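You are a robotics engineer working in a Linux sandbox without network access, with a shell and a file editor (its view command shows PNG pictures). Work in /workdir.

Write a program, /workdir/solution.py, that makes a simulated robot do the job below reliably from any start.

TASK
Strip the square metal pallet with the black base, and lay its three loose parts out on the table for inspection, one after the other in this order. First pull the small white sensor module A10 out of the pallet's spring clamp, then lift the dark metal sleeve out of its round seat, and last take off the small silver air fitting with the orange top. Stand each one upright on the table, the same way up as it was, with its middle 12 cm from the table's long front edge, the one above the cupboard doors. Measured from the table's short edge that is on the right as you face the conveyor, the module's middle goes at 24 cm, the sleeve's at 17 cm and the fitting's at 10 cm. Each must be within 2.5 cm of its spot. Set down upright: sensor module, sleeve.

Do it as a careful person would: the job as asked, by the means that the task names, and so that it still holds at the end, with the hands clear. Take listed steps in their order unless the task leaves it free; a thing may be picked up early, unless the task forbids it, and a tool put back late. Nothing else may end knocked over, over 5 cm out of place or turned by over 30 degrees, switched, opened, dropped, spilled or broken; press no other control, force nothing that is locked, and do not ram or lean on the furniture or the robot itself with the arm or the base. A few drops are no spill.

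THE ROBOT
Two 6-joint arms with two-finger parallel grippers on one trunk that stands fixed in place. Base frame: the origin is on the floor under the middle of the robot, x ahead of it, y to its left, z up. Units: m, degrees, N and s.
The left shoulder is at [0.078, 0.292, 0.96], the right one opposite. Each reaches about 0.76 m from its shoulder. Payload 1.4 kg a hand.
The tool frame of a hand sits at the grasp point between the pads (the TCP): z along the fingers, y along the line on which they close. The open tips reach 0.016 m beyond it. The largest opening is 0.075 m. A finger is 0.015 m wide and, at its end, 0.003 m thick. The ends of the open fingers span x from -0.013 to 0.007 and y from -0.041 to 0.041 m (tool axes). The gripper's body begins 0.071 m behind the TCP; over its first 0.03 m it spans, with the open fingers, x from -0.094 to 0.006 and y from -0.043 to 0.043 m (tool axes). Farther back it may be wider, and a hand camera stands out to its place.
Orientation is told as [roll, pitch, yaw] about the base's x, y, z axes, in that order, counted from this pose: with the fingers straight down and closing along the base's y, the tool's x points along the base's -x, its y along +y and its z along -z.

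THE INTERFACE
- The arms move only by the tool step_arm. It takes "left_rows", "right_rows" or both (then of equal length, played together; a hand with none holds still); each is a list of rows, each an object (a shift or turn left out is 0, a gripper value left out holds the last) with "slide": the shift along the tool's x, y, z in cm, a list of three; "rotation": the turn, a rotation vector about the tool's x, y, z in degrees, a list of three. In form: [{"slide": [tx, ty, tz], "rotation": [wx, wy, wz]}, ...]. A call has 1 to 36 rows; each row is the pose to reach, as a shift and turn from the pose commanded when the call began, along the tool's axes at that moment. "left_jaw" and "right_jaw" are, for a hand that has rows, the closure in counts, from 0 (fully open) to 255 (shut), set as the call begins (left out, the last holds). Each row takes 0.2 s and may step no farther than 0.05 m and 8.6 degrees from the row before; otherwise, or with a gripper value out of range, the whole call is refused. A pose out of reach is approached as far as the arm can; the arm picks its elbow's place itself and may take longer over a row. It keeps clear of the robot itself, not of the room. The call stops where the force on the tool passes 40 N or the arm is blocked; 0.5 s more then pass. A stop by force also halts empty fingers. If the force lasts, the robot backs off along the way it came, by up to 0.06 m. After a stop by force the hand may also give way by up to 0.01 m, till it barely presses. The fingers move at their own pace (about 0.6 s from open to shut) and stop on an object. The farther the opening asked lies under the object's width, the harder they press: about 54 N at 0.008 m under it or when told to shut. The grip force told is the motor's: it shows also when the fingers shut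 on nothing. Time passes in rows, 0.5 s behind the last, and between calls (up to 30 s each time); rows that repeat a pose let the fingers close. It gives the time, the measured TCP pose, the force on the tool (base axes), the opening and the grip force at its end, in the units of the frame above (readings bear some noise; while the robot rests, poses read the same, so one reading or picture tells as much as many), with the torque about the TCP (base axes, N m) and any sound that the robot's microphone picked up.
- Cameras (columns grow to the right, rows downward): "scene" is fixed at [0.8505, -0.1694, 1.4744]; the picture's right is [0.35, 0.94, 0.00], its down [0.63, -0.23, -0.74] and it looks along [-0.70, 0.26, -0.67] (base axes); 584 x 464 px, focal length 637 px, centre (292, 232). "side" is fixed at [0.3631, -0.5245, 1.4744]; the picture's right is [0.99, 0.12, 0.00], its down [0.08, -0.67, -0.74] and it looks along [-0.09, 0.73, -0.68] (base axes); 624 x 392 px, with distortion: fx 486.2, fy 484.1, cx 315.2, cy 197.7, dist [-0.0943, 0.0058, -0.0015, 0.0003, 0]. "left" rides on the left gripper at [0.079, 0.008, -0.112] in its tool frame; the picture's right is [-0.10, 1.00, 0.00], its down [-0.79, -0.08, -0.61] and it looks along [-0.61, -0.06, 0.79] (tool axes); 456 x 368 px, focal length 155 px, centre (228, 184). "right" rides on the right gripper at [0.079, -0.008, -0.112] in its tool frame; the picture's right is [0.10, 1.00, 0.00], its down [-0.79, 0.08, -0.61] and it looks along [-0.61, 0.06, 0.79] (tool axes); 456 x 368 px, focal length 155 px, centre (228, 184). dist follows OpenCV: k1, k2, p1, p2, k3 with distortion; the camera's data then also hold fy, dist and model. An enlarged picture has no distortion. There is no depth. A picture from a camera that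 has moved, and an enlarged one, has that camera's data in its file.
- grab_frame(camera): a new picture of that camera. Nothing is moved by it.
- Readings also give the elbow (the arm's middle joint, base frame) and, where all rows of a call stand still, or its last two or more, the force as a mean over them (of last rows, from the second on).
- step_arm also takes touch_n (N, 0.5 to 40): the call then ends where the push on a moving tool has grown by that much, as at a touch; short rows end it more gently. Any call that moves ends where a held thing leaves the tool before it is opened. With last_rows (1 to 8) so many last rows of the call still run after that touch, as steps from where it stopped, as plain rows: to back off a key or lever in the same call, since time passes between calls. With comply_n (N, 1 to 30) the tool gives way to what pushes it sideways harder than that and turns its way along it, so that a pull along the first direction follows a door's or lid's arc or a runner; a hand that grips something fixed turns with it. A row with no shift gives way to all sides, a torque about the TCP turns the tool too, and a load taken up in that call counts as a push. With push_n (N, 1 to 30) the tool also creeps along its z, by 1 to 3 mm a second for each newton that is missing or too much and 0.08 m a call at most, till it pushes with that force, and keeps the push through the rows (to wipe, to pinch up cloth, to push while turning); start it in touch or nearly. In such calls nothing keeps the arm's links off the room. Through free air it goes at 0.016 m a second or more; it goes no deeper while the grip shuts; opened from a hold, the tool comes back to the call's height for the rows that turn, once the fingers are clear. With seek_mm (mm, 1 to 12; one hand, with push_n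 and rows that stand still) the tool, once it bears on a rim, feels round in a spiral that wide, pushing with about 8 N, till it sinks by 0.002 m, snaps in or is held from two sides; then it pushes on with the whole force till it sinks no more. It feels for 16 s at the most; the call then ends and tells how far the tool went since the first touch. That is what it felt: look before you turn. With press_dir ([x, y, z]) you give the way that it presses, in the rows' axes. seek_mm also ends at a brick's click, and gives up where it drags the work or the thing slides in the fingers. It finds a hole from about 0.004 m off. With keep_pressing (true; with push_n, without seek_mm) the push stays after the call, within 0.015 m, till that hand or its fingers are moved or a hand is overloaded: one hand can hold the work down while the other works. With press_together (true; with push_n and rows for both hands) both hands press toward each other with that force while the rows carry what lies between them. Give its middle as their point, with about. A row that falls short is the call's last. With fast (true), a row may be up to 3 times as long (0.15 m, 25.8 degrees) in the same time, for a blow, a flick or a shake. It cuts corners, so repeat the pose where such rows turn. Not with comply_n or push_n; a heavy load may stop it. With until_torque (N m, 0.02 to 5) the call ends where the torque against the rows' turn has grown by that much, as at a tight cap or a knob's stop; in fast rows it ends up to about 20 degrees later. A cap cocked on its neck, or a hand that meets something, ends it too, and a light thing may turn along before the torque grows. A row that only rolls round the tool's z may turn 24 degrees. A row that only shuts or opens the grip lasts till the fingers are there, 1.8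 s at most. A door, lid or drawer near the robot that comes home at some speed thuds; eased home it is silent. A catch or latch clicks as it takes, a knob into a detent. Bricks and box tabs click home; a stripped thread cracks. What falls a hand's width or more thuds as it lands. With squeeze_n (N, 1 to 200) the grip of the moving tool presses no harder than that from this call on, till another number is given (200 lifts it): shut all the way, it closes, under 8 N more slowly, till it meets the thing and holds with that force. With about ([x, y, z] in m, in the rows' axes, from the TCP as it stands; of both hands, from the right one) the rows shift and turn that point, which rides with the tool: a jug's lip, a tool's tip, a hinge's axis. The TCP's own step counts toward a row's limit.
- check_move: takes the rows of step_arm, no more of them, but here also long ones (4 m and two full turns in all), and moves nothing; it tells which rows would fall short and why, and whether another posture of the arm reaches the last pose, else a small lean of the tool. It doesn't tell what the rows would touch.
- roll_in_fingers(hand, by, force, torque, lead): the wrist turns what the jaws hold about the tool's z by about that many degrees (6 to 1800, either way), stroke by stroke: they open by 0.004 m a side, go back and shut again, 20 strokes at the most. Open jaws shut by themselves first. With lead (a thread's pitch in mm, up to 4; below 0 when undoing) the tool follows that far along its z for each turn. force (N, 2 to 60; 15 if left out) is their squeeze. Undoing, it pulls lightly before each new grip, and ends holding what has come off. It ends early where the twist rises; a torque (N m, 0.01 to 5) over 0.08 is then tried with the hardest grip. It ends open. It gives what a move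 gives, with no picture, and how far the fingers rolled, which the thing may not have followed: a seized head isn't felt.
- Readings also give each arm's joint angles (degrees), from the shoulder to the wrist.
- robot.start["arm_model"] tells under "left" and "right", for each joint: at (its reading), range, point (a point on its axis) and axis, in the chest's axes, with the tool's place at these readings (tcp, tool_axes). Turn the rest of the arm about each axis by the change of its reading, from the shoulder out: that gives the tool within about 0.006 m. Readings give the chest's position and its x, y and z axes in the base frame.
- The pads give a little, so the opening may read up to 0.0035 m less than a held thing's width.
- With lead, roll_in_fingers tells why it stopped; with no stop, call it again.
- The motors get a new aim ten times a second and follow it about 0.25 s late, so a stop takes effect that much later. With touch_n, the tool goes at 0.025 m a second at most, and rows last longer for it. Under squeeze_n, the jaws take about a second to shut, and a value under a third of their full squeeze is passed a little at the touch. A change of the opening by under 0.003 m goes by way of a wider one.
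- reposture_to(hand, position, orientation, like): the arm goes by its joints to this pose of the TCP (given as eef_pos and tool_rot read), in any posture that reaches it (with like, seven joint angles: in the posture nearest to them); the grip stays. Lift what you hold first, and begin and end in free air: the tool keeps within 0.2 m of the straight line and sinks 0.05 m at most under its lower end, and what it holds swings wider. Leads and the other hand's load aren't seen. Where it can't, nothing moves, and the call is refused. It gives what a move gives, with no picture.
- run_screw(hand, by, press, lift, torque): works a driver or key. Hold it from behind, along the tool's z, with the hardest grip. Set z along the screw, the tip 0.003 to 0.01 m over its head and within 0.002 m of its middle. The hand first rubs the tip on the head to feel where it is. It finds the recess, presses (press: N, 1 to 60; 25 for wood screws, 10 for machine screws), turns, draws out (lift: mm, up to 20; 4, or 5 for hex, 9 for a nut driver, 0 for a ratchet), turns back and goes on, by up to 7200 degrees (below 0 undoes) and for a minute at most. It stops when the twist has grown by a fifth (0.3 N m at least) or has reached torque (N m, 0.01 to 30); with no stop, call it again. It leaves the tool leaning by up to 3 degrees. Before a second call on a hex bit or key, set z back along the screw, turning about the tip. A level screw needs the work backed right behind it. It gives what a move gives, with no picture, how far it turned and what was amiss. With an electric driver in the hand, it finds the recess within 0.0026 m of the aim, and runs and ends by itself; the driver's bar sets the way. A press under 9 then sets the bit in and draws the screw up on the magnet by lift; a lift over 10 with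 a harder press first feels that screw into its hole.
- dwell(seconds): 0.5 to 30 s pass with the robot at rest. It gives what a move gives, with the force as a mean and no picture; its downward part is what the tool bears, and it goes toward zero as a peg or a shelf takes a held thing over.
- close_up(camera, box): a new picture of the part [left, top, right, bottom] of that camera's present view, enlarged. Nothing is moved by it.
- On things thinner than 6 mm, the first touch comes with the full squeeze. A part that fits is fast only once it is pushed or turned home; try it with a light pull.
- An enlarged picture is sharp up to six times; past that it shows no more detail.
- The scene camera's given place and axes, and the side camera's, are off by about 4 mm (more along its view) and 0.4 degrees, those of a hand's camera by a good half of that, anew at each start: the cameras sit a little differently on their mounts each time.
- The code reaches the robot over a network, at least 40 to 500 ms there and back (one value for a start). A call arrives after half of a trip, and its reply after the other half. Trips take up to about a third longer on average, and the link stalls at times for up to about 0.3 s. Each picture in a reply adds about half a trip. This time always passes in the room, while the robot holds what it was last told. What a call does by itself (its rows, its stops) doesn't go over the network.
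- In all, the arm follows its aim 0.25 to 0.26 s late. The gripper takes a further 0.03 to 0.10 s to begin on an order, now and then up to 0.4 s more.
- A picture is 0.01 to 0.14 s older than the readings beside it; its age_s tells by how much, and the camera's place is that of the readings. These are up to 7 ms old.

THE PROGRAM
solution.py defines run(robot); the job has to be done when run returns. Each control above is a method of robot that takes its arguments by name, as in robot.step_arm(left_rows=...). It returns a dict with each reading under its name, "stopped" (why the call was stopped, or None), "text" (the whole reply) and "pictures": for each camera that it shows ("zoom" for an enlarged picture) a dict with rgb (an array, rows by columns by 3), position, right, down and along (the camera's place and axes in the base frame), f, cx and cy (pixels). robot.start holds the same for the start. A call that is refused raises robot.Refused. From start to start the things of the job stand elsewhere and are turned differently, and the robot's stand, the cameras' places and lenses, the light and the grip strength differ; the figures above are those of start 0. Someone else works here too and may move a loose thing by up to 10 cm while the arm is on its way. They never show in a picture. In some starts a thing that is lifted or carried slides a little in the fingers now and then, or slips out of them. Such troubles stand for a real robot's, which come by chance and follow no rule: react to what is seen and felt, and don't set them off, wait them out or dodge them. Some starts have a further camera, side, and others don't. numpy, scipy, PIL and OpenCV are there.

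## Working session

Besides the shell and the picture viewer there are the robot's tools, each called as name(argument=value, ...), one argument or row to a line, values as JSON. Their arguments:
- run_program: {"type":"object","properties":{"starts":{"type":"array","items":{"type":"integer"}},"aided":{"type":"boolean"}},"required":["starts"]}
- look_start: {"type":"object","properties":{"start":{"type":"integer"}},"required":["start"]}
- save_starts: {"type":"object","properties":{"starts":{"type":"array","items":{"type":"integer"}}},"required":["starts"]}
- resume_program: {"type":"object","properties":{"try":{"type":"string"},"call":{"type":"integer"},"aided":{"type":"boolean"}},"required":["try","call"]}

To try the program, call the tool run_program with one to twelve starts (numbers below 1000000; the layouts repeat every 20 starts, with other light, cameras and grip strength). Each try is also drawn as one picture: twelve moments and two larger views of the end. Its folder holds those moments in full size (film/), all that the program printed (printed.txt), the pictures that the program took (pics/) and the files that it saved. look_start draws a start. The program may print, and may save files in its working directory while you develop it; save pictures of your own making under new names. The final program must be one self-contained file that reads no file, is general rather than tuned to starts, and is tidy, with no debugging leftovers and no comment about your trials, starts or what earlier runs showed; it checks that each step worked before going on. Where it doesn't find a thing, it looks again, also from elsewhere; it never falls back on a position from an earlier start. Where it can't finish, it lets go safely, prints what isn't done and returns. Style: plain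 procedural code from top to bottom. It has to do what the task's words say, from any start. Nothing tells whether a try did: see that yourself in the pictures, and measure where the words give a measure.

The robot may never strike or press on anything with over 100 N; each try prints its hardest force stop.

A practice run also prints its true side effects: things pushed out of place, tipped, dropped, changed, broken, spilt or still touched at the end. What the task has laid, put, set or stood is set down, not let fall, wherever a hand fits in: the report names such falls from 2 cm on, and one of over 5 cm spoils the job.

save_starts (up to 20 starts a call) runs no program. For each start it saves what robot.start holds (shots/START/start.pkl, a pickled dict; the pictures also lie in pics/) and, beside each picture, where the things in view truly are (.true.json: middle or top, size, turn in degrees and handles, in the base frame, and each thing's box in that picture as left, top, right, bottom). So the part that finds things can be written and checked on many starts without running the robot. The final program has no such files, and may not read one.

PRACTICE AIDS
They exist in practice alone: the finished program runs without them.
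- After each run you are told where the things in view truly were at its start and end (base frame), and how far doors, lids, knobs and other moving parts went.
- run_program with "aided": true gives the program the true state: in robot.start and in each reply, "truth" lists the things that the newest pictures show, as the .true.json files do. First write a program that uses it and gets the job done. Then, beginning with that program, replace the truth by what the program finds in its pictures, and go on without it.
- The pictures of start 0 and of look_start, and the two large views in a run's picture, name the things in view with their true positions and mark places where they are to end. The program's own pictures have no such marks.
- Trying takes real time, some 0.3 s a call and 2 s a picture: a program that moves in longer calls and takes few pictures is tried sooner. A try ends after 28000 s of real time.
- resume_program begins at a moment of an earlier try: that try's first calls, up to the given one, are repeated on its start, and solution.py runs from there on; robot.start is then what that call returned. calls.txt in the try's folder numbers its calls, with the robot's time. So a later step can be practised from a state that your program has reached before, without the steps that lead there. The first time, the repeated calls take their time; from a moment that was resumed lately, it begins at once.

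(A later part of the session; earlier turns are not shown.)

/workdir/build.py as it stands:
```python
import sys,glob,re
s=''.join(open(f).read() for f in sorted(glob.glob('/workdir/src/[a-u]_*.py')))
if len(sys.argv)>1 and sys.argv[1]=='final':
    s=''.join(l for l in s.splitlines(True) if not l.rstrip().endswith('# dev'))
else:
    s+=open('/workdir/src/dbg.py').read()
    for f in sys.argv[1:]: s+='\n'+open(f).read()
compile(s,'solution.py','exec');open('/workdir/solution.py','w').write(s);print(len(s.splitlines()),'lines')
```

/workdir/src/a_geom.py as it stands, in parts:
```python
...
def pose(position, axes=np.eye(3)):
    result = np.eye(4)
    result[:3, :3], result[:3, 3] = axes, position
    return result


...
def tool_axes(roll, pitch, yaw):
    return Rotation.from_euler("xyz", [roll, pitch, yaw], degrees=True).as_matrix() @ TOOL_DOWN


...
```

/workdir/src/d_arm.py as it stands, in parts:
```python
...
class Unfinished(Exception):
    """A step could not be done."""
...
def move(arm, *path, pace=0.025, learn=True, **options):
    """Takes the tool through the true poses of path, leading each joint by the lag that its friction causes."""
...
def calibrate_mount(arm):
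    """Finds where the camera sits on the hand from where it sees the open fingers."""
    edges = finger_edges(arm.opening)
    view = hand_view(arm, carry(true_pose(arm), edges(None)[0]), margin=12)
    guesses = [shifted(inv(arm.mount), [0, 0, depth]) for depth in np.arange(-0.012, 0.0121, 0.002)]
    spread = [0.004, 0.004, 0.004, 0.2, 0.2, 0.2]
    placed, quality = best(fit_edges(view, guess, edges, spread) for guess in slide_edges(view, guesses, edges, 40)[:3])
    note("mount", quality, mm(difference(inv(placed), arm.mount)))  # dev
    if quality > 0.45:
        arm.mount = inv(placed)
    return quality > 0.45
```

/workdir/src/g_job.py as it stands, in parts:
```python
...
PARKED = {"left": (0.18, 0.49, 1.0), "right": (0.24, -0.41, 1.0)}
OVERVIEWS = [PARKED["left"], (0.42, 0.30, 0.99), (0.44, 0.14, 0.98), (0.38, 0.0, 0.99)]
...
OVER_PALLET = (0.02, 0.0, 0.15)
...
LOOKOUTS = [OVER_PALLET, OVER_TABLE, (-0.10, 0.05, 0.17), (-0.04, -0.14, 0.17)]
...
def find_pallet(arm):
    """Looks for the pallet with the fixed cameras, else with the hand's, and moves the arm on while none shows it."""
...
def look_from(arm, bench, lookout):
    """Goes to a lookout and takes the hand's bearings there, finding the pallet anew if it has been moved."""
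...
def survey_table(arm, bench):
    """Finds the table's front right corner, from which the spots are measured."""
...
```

```bash
cd /workdir; cat src/g_job.py; cat src/dbg.py; cat x_move.py; cat summ.py
```

```text
# ---------------------------------------------------------------- looking about

PARKED = {"left": (0.18, 0.49, 1.0), "right": (0.24, -0.41, 1.0)}
OVERVIEWS = [PARKED["left"], (0.42, 0.30, 0.99), (0.44, 0.14, 0.98), (0.38, 0.0, 0.99)]
# Places to look from, counted from the pallet along the base's axes.
OVER_PALLET = (0.02, 0.0, 0.15)
OVER_TABLE = (-0.12, -0.17, 0.17)
LOOKOUTS = [OVER_PALLET, OVER_TABLE, (-0.10, 0.05, 0.17), (-0.04, -0.14, 0.17)]
CORNER_LOOKOUTS = [OVER_TABLE, (-0.16, -0.20, 0.17), (-0.14, -0.12, 0.22)]
TRAVEL_HEIGHT = 0.11
SURE = 0.17


def make_parts():
    """The parts in the order of the job.

    spot: its distances from the table's front edge and right edge. holder: where on the pallet to look for it first.
    period: the turn after which it looks the same. The fingers come at the turns in sides and lean by pitch; they take it
    at the height waist, where the opening reads within widths.
    """
    parts = [
        SimpleNamespace(name="sensor module", shape=MODULE, colour="green", spot=(0.12, 0.24, 0), holder=NEST, period=360,
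                        sides=(0, 180), pitch=-18, waist=0.0114, widths=(0.028, 0.037), opening=0.046),
        SimpleNamespace(name="sleeve", shape=SLEEVE, colour="brown", spot=(0.12, 0.17, 0), holder=SEAT, period=15,
                        sides=range(0, 360, 30), pitch=-30, waist=0.014, widths=(0.010, 0.017), opening=0.03),
        SimpleNamespace(name="air fitting", shape=FITTING, colour="orange", spot=(0.12, 0.10, 0), holder=UP * PLATE_HEIGHT, period=60,
                        sides=range(30, 360, 60), pitch=-35, waist=0.0125, widths=(0.008, 0.016), opening=0.03),
    ]
    for part in parts:
        part.frame, part.placed = None, False
    return parts


def level_pose(frames):
    """The mean of these poses, set level."""
    return pose(np.mean([frame[:3, 3] for frame in frames], 0), about_z(heading(sum(frame[:3, 0] for frame in frames))))


def pallet_from(arm, camera):
    """The pallet's pose as this camera sees it, or None."""
    def look(frame, radius, height):
        if camera == arm.side:
            return look_at(arm, frame, radius, height, 8)
        whole = arm.robot.start["pictures"][camera]
        return make_view(close_up(arm.robot, camera, whole, box_corners(inv(camera_pose(whole)) @ frame, radius, height), 8))

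    view = look(pose(WORKSPACE), 0.4, 0.05)
    placed, quality = search_pallet(view)
    note(camera, "search", quality)  # dev
    if quality > 0.25:
        view = look(view.camera @ placed, 0.08, 0.07)
        placed, quality = fit_pallet(view, placed, 5 if camera == arm.side else 1.5)
        note(camera, quality, mm(difference(view.camera @ placed, true_pallet())))  # dev
    return view.camera @ placed if quality > 0.47 else None


def find_pallet(arm):
    """Looks for the pallet with the fixed cameras, else with the hand's, and moves the arm on while none shows it."""
    fixed = [camera for camera in ("scene", "side") if camera in arm.robot.start["pictures"]]
    for place in OVERVIEWS:
        if move(arm, pose(place, tool_axes(0, -14, 0))):
            break
        for cameras in (fixed, [arm.side]):
            found = [frame for frame in (pallet_from(arm, camera) for camera in cameras) if frame is not None]
            if found:
                return level_pose(found)
    raise Unfinished("the pallet was not found")


def sight_pallet(arm, bench, doubt):
    """Learns from a picture of the pallet where the hand truly is; False if the pallet is not where it should be."""
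    view = look_at(arm, shifted(bench.pallet, UP * PLATE_HEIGHT), 0.08, 0.025, 4 + doubt)
    placed, quality = fit_pallet(view, inv(view.camera) @ bench.pallet, doubt)
    if 0 < quality < 0.47:
        placed, quality = best([(placed, quality), fit_pallet(view, placed, doubt)])
    tool = bench.pallet @ inv(placed) @ inv(arm.mount)
    angles = solve(arm, tool)
    note("sight", quality, mm(difference(tool, true_pose(arm, view.angles))))  # dev
    keep("pallet", view, pallet=bench.pallet, placed=placed, q=quality)  # dev
    if quality < 0.44 or angles is None:
        return False
    arm.sightings = [old for old in arm.sightings if norm(old[0] - view.angles) > 0.05] + [(view.angles, angles - view.angles)]
    return True


def aloft(bench, tool):
    """The tool's pose raised, if need be, to where it passes over all that stands on the table."""
    return shifted(tool, UP * max(bench.pallet[2, 3] + TRAVEL_HEIGHT - tool[2, 3], 0))


def travel(arm, bench, target, **options):
    """Takes the tool to target over the top of what stands on the table."""
    path = [aloft(bench, end) for end in (true_pose(arm), target) if apart(aloft(bench, end), end) > 0.005]
    stop = move(arm, *path, target, pace=0.02, **options)
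    if stop:
        move(arm, shifted(true_pose(arm), UP * 0.03), learn=False)
        raise Unfinished(f"the arm was stopped on its way ({stop})")


def look_from(arm, bench, lookout):
    """Goes to a lookout and takes the hand's bearings there, finding the pallet anew if it has been moved."""
    for _ in range(2):
        leans = [pose(bench.pallet[:3, 3] + lookout, tool_axes(30 * lookout[1], pitch, 0)) for pitch in range(-12, -40, -4)]
        target = next((lean for lean in leans if readings_at(arm, lean)[1] > 3 * JOINT_MARGIN), None)
        if target is None:
            return False
        travel(arm, bench, target, jaw=WIDEST)
        if sight_pallet(arm, bench, 4 if arm.sightings else 8) or sight_pallet(arm, bench, 10):
            return True
        bench.pallet = find_pallet(arm)
    return False


def survey_table(arm, bench):
    """Finds the table's front right corner, from which the spots are measured."""
    for lookout in CORNER_LOOKOUTS:
        if look_from(arm, bench, lookout):
            view = look_at(arm, pose(bench.pallet[:3, 3] + [-0.1, -0.25, 0]), 0.3, 0)
            corner, quality = search_corner(view, bench.pallet)
            note("corner", quality, mm((inv(true_pallet()) @ inv(mine(bench)) @ corner)[:2, 3]))  # dev
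            if quality > 0.55:
                bench.corner = level_pose([corner])
                return
    raise Unfinished("the table's corner was not found")


def see_part(arm, bench, part, guesses, reach, doubt=0.0002):
    """Looks for the part within reach of the guesses and notes its pose; False if it is not there."""
    view = look_at(arm, guesses[0], 0.025 + reach, 0.025)
    frame, sureness = fit_part(view, part, guesses, bench.pallet, reach, doubt)
    note_part("see", bench, part, frame, sureness, view)  # dev
    if sureness > SURE:
        part.frame = frame
    return sureness > SURE


def scan_for(arm, bench, part, near):
    """Searches what the hand's camera sees now, patch by patch, outward from near."""
    camera = true_pose(arm) @ arm.mount
    middle = camera[:3, 3] + [0.11, 0, 0]
    patches = [np.array([middle[0] + x, middle[1] + y, 0]) for x in (-0.08, 0, 0.08) for y in np.arange(-0.16, 0.17, 0.08)]
    for patch in sorted(patches, key=lambda patch: norm((patch - near)[:2])):
        patch[2] = ground(bench.pallet, patch)
        view = look_at(arm, pose(patch), 0.05, 0.02)
        for frame, sureness in search_part(view, part, bench.pallet, patch, 0.08)[:2]:
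            if sureness > SURE / 2 and see_part(arm, bench, part, [frame], 0.005):
                return True
    return False


def expected(bench, part):
    """Where the part was last seen, or else where the pallet keeps it."""
    return bench.pallet @ pose(part.holder) if part.frame is None else part.frame


def look_for(arm, bench, part):
    """Looks for the part from where the hand is, first where it is expected and then all around."""
    guess = expected(bench, part)
    return see_part(arm, bench, part, turned_guesses(part, guess), 0.02) or scan_for(arm, bench, part, guess[:3, 3])


def find_part(arm, bench, part):
    """Goes from lookout to lookout until the part is seen standing somewhere."""
    first = OVER_PALLET if expected(bench, part)[2, 3] > bench.pallet[2, 3] + 0.02 else OVER_TABLE
    for lookout in sorted(LOOKOUTS, key=lambda lookout: lookout != first):
        if look_from(arm, bench, lookout) and look_for(arm, bench, part):
            return
    part.placed = False
    raise Unfinished(f"the {part.name} was not found standing anywhere")


# ---------------------------------------------------------------- planning a grip

PINCH = np.array([-0.002, 0.0, 0.012])  # the place between the pads at which a part is held, in the tool's frame
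HOVER = 0.045
HAND_CORNERS = np.array([(x, y, -0.071) for x in (-0.094, -0.045, 0.006) for y in (-0.043, 0, 0.043)]
                        + [(0.1, y, -0.1) for y in (-0.02, 0.03)])
# Places, counted from the table's corner, where a part can be stood for a while to take a better grip on it.
RESTS = [(0.06, 0.29, 0), (0.06, 0.20, 0), (0.06, 0.48, 0)]


def clearance(bench, part, tool):
    """The least distance from the opened hand to the table, the pallet and the other parts."""
    points = carry(tool, np.vstack([finger_edges(part.opening)(None)[0], HAND_CORNERS]))
    things = [(bench.pallet, PALLET)]
    things += [(other.frame, other.shape) for other in bench.parts if other is not part and other.frame is not None]
    gaps = [(carry(inv(frame), points) @ solid.normals.T - solid.offsets).max(1).min()
            for frame, shape in things for solid in shape]
    return min(*gaps, points[:, 2].min() - bench.pallet[2, 3])


def handy(arm, bench, part, choices, widest_swing):
    """Of (tool pose, cost) choices, those with room and in reach; first the cheap ones that point away from the shoulder."""
    rated = []
    for tool, cost in choices:
        swing = wrapped(heading(tool[:3, 1]) - 90 - heading(tool[:3, 3] - arm.points[0]))
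        room = clearance(bench, part, tool) if abs(swing) < widest_swing else 0
        if room > 0.0005:
            rated.append((tool, cost + (swing / 30) ** 2 + 1500 * max(0.004 - room, 0)))
    for tool, _ in sorted(rated, key=lambda choice: choice[1]):
        if reachable(arm, tool, shifted(tool, UP * HOVER), aloft(bench, tool)):
            yield tool


def plan_grip(arm, bench, part):
    """The tool's pose in the part's frame for taking it, and the pose to stand it in: on its spot or, failing that, a rest."""
    choices = [(part.frame @ pose(UP * (part.waist + rise), tool_axes(0, part.pitch + lean, side + skew)) @ pose(-PINCH),
                abs(lean) / 8 + abs(skew) / 4 + 600 * rise)
               for side in part.sides for lean in (0, -8, 8, 16, 26, 36) for skew in (0, -15, 15) for rise in (0, 0.004)]
    for places in ([part.spot], RESTS):
        stands = [bench.corner @ pose(place, about_z(yaw)) for place in places for yaw in range(0, 360, 10)]
        for tool in handy(arm, bench, part, choices, 110):
            grip = inv(part.frame) @ tool
            for end in handy(arm, bench, part, [(stand @ grip, 0) for stand in stands], 35):
                return grip, end @ inv(grip)
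    raise Unfinished(f"the hand has no room to take the {part.name}")


# ---------------------------------------------------------------- taking and setting down

SQUEEZE = 30


def holds(arm, part):
    return part.widths[0] < arm.opening < part.widths[1]


def withdraw(arm):
    """Opens the fingers a little and lifts them off what lies between them."""
    set_jaws(arm, min(arm.opening + 0.012, WIDEST))
    move(arm, shifted(true_pose(arm), UP * 0.03), pace=0.008, learn=False)
    arm.loaded = False


def take(arm, bench, part, grip):
    """Grips the part and lifts it clear; returns its pose in the tool's frame, or None if that did not work."""
    planned = part.frame
    travel(arm, bench, shifted(planned @ grip, UP * HOVER), jaw=part.opening)
    doubt = 0.0002 if sight_pallet(arm, bench, 3) else 0.005
    if not see_part(arm, bench, part, [planned], 0.012, doubt) or apart(part.frame, planned) > 0.015:
        return None
    seen = part.frame
    move(arm, shifted(seen @ grip, UP * 0.022), pace=0.008)
    settle(arm, shifted(seen @ grip, UP * 0.022), 0.0015)
    if not see_part(arm, bench, part, [seen], 0.008, doubt) or apart(part.frame, seen) > 0.007:
        return None
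    if doubt < 0.001:
        part.frame = seen
    move(arm, shifted(part.frame @ grip, UP * 0.003), pace=0.005)
    if settle(arm, part.frame @ grip) > 0.004:
        note("blocked")  # dev
        withdraw(arm)
        return None
    set_jaws(arm, 0, squeeze_n=SQUEEZE)
    if not holds(arm, part):
        withdraw(arm)
        return None
    arm.loaded, gripped = True, true_pose(arm)
    held = inv(gripped) @ part.frame
    held[1, 3] = 0
    move(arm, shifted(gripped, UP * 0.012), pace=0.004, learn=False)
    if holds(arm, part):
        move(arm, shifted(gripped, UP * HOVER), pace=0.012)
    arm.loaded = holds(arm, part)
    return held if arm.loaded else None


def see_held(arm, part, held):
    """The part's pose in the tool's frame: as it shows now if it has clearly slid, else as it was gripped."""
    view = look_at(arm, true_pose(arm) @ held, 0.03, 0.025)
    middle = carry(held, UP * part.waist)

    def edges(eye):
        return outline(part.shape, eye, 0.001)

    guesses = [inv(arm.mount) @ pose(middle, turn([0, tilt, 0])) @ pose(-middle) @ held for tilt in np.radians(range(-30, 31, 10))]
    placed, quality = best(fit_edges(view, guess, edges, [0.002, 0.002, 0.002, 0.5, 4, 0.5], (4, 3, 3, 2, 2), UP * part.waist)
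                           for guess in slide_edges(view, guesses, edges, 60)[:3])
    note_held(arm, part, held, placed, quality, view)  # dev
    if quality < 0.3:
        return held
    slide = difference(arm.mount @ placed, held)
    return arm.mount @ placed if norm(slide[:3]) > 0.005 or np.degrees(norm(slide[3:])) > 12 else held


def lower_to_touch(arm, depth):
    """Lowers the hand in short steps, by depth at most, until what it holds stands on something."""
    for step in range(int(depth / 0.003)):
        height = arm.read[2, 3]
        stop = send(arm, [shifted(arm.command, -0.003 * UP)])
        if stop or (step > 2 and height - arm.read[2, 3] < 0.0008):
            send(arm, [shifted(arm.command, 0.004 * UP)])
            return True
    return False


def set_down(arm, bench, part, held, stand):
    """Carries the part to the pose stand and leaves it there; False if it was lost on the way."""
    travel(arm, bench, shifted(stand @ inv(held), UP * 0.035))
    if holds(arm, part):
        seen = see_held(arm, part, held)
        if reachable(arm, stand @ inv(seen)) and clearance(bench, part, stand @ inv(seen)) > 0:
            held = seen
        move(arm, shifted(stand @ inv(held), UP * 0.015), pace=0.01)
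    touched = holds(arm, part) and lower_to_touch(arm, 0.045)
    note("touch", mm(difference(true_pose(arm) @ held, stand)))  # dev
    part.frame = stand
    if not holds(arm, part):
        arm.loaded = False
        return False
    if not touched:
        raise Unfinished(f"the {part.name} did not meet the table")
    withdraw(arm)
    return True


def let_go(arm, bench):
    """Sets down whatever the hand still holds, where it is, and raises the hand."""
    if arm.loaded:
        lower_to_touch(arm, true_pose(arm)[2, 3] - bench.pallet[2, 3])
        withdraw(arm)
    if bench.pallet is not None:
        send(arm, [shifted(arm.command, UP * 0.02 * step) for step in (1, 2, 3)])


# ---------------------------------------------------------------- the job

ATTEMPTS = 6
NEAR_ENOUGH = 0.018


def lay_out(arm, bench, part):
    """Brings the part to its spot, trying again until it is seen to stand there."""
    for attempt in range(ATTEMPTS + 1):
        note("==", part.name, attempt)  # dev
        find_part(arm, bench, part)
        part.placed = part.placed and apart(part.frame, bench.corner @ pose(part.spot)) < NEAR_ENOUGH
        if part.placed or attempt == ATTEMPTS:
            break
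        for other in bench.parts:
            if other is not part and apart(expected(bench, other), part.frame) < 0.1:
                look_for(arm, bench, other)
        grip, stand = plan_grip(arm, bench, part)
        held = take(arm, bench, part, grip)
        part.placed = held is not None and set_down(arm, bench, part, held, stand)
        if part.placed:
            survey_table(arm, bench)
    if not part.placed:
        raise Unfinished(f"the {part.name} could not be stood on its spot")


def run(robot):
    arm, idle = make_arm(robot, "left"), make_arm(robot, "right")
    bench = SimpleNamespace(pallet=None, corner=None, parts=make_parts())
    begin(robot, bench)  # dev
    try:
        move(idle, pose(PARKED[idle.side], tool_axes(0, 0, 0)))
        bench.pallet = find_pallet(arm)
        calibrate_mount(arm)
        look_from(arm, bench, OVER_PALLET)
        survey_table(arm, bench)
        for part in bench.parts:
            lay_out(arm, bench, part)
        for part in bench.parts[:-1]:
            lay_out(arm, bench, part)
        print("All three parts stand on their spots.")
    except (Unfinished, robot.Refused) as trouble:
        print(f"Stopped: {trouble}. Not done:", ", ".join(part.name for part in bench.parts if not part.placed))
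        let_go(arm, bench)
    finally:  # dev
        flush()  # dev


import pickle
TRACE=[]
TRUTH={}
SHORT={'sensor module':'mod','worn lens sleeve':'slv','air fitting':'fit','workpiece pallet':'pal'}
def rpy(T): return np.round(Rotation.from_matrix(T[:3,:3]@TOOL_DOWN).as_euler('xyz',degrees=True),1)
def mm(d): return np.round(np.asarray(d)*[1000,1000,1000,57.3,57.3,57.3][:len(d)],1)
def note_truth(reply):
    s=''
    for t in reply.get('truth',[]):
        n=t['name']
        if 'centre' not in t or (n in SHORT and t['centre'][1]>.45) or 'moves' in t: continue
        o=TRUTH.get(n)
        if o is not None and norm(np.array(o['centre'])-t['centre'])>.15 and n not in SHORT: continue
        if o is not None and (o['centre']!=t['centre'] or o.get('tilt')!=t.get('tilt') or o.get('yaw')!=t.get('yaw')):
            s+=f" {SHORT.get(n,n)}{[int(round(v*1000)) for v in t['centre']]}t{t.get('tilt')}y{t.get('yaw')}"
        TRUTH[n]=t
    return s
def LOG(arm, reply, options):
    s=note_truth(reply)
    TRACE.append(dict(side=arm.side,cmd=arm.command.copy(),read=arm.read.copy(),true=true_pose(arm),q=arm.angles.copy(),F=arm.force,t=reply['time_s'],opt=dict(options),stop=reply['stopped'],truth=dict(TRUTH),op=arm.opening))
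    extra=[l for l in reply['text'].split('\n') if not l.startswith(('left_','right_','time_s','chest','left joints','right joints'))]
    note(f"  {reply['time_s']:.1f} {arm.side[0]}",mm(true_pose(arm)[:3,3]),rpy(true_pose(arm)),'lag',mm(difference(arm.command,arm.read)[:3]),'op',round(arm.opening*1000,1),s,extra or '')
import builtins
LOGFILE=[];DATA=[];DEV={}
def note(*a):
    LOGFILE.append(' '.join(f'{x:.2f}' if isinstance(x,float) else str(x) for x in a))
def flush():
    open('log.txt','w').write('\n'.join(LOGFILE)+'\n');pickle.dump(TRACE,open('trace.pkl','wb'));pickle.dump(DATA,open('data.pkl','wb'))
def begin(robot,bench):
    np.set_printoptions(suppress=True);note_truth(robot.start);DEV['bench']=bench
def keep(tag,view,**k):
    DATA.append(dict(tag=tag,rgb=view.rgb,f=view.f,cx=view.centre[0]+.5,cy=view.centre[1]+.5,camera=view.camera,free=view.free>0,truth=dict(TRUTH),line=len(LOGFILE),**k))
def true_pallet():
    t=TRUTH.get('workpiece pallet')
    return np.eye(4) if t is None else pose([*t['centre'][:2],.8],about_z(t['yaw']+90))
def mine(bench): return bench.pallet@inv(true_pallet())
TNAME={'sensor module':('sensor module',.0135),'sleeve':('worn lens sleeve',.0115),'air fitting':('air fitting',.0105)}
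def part_error(bench,part,frame):
    n,h=TNAME[part.name];t=TRUTH.get(n)
    if t is None or frame is None: return ''
    return f"err {mm(carry(frame,[0,0,h])-carry(mine(bench),t['centre']))} tilt {np.degrees(np.arccos(np.clip(frame[2,2],-1,1))):.0f}/{t.get('tilt')}"
def note_part(tag,bench,part,frame,q,view):
    note(tag,part.name,float(q),part_error(bench,part,frame));keep(tag,view,part=part.name,frame=frame,q=q,pallet=bench.pallet,mine=mine(bench))
def note_held(arm,part,held,placed,q,view):
    if placed is None: return note('held none')
    note('held',part.name,float(q),'change',mm(difference(arm.mount@placed,held)),part_error(DEV['bench'],part,true_pose(arm)@arm.mount@placed))
    keep('held',view,part=part.name,held=held,mount=arm.mount,placed=placed,q=q,tool=true_pose(arm))
_lay_out=lay_out
def lay_out(arm,bench,part):
    k=int(abs(arm.robot.start['left_wrist_force'][0])*10+abs(arm.robot.start['right_wrist_force'][1])*10)%3
    where={'sensor module':[(-.13,.03,0),(.04,-.015,PLATE_HEIGHT),(-.0,-.16,0)],'sleeve':[(.045,.02,PLATE_HEIGHT),(.06,-.05,PLATE_HEIGHT),(.03,.125,0)],'air fitting':[(.003,-.02,PLATE_HEIGHT),(.05,.125,0),(.025,.07,PLATE_HEIGHT)]}[part.name][k]
    if not part.placed:
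        find_part(arm,bench,part);grip,stand=plan_grip(arm,bench,part);old=part.frame;held=take(arm,bench,part,grip)
        note('STAGE',k,part.name,where)
        set_down(arm,bench,part,held,pose(carry(bench.pallet,where),old[:3,:3]));part.frame=old
    _lay_out(arm,bench,part)
import sys,glob,re,pickle
import numpy as np
for d in sorted(glob.glob(f'runs/{sys.argv[1]}_start*'),key=lambda d:int(d.split('start')[1])):
    try: L=open(d+'/log.txt').read().split('\n')
    except FileNotFoundError: print(d,'no log');continue
    g=lambda p:[l for l in L if l.startswith(p)]
    q=[float(l.split()[1]) for l in g('sight')]
    see=[float(re.search(r' (\d\.\d\d)',l).group(1)) for l in g('see')]
    T=pickle.load(open(d+'/trace.pkl','rb'));tr=T[-1]['truth'];e=''
    if tr:
        p=tr['workpiece pallet']['centre']
        for n,y in(('sensor module',-.13),('worn lens sleeve',-.2),('air fitting',-.27)):
            c=tr[n]['centre'];e+=f" {np.hypot(c[0]-p[0]+.05,c[1]-p[1]-y)*1000:.0f}/{tr[n]['tilt']}"
    H=[]
    for l in g('held '):
        if 'none' in l: H.append('none');continue
        c=np.array(re.search(r'change \[([^\]]*)\]',l).group(1).split(),float)
        H.append(f"{re.search(r' (\d\.\d\d)',l).group(1)}:{np.linalg.norm(c[:3]):.0f}mm/{np.linalg.norm(c[3:]):.0f}d")
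    print(d.split('start')[1],'n',len(g('==')),e,'sight',min(q,default=0),'see',min([s for s in see if s>.2],default=0),[s for s in see if s<=.2],'held',*H,'touch',[float(l[7:-1].split()[2]) for l in g('touch')],*g('blocked'),open(d+'/printed.txt').read().strip()[:60])
```

```bash
cd /workdir; cp -r src src_bak2; python - <<'E'
import re
p='src/d_arm.py';s=open(p).read()
s=s.replace('''    """Finds where the camera sits on the hand from where it sees the open fingers."""''','''    """Corrects the camera's place on the hand by where it sees the open fingers; False if they don't show well."""''')
open(p,'w').write(s)
p='src/g_job.py';s=open(p).read()
s=s.replace('''def run(robot):
''','''def get_ready(arm, idle, bench):
    """Takes the idle arm out of the way and finds the pallet, the camera's place on the hand and the table's corner."""
    if move(idle, pose(PARKED[idle.side], tool_axes(0, 0, 0))):
        raise Unfinished("the idle arm could not be moved out of the way")
    bench.pallet = find_pallet(arm)
    for place in OVERVIEWS[1:]:
        if calibrate_mount(arm) or move(arm, pose(place, tool_axes(0, -14, 0))):
            break
    if not any(look_from(arm, bench, lookout) for lookout in LOOKOUTS):
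        raise Unfinished("the hand's camera does not see the pallet")
    survey_table(arm, bench)


def run(robot):
''').replace('''        move(idle, pose(PARKED[idle.side], tool_axes(0, 0, 0)))
        bench.pallet = find_pallet(arm)
        calibrate_mount(arm)
        look_from(arm, bench, OVER_PALLET)
        survey_table(arm, bench)
''','''        get_ready(arm, idle, bench)
''')
open(p,'w').write(s)
p='src/a_geom.py';s=open(p).read()
s='''"""Strips the pallet and stands its sensor module, sleeve and air fitting on their spots on the table.

Things are found by fitting the edges of their shapes to enlarged pictures. The left arm does the work; it corrects its
joint readings by sighting the pallet with the hand's camera, and measures the spots from the table's corner.
"""
'''+s
open(p,'w').write(s)
E
grep -h '^mount' runs/01[0-4]_*/log.txt | awk '{print $2}' | sort | uniq -c; python build.py
```

```text
      2 0.73
      1 0.74
      2 0.75
      5 0.76
      1 0.77
      4 0.78
      1 0.79
      1 0.80
1115 lines
```

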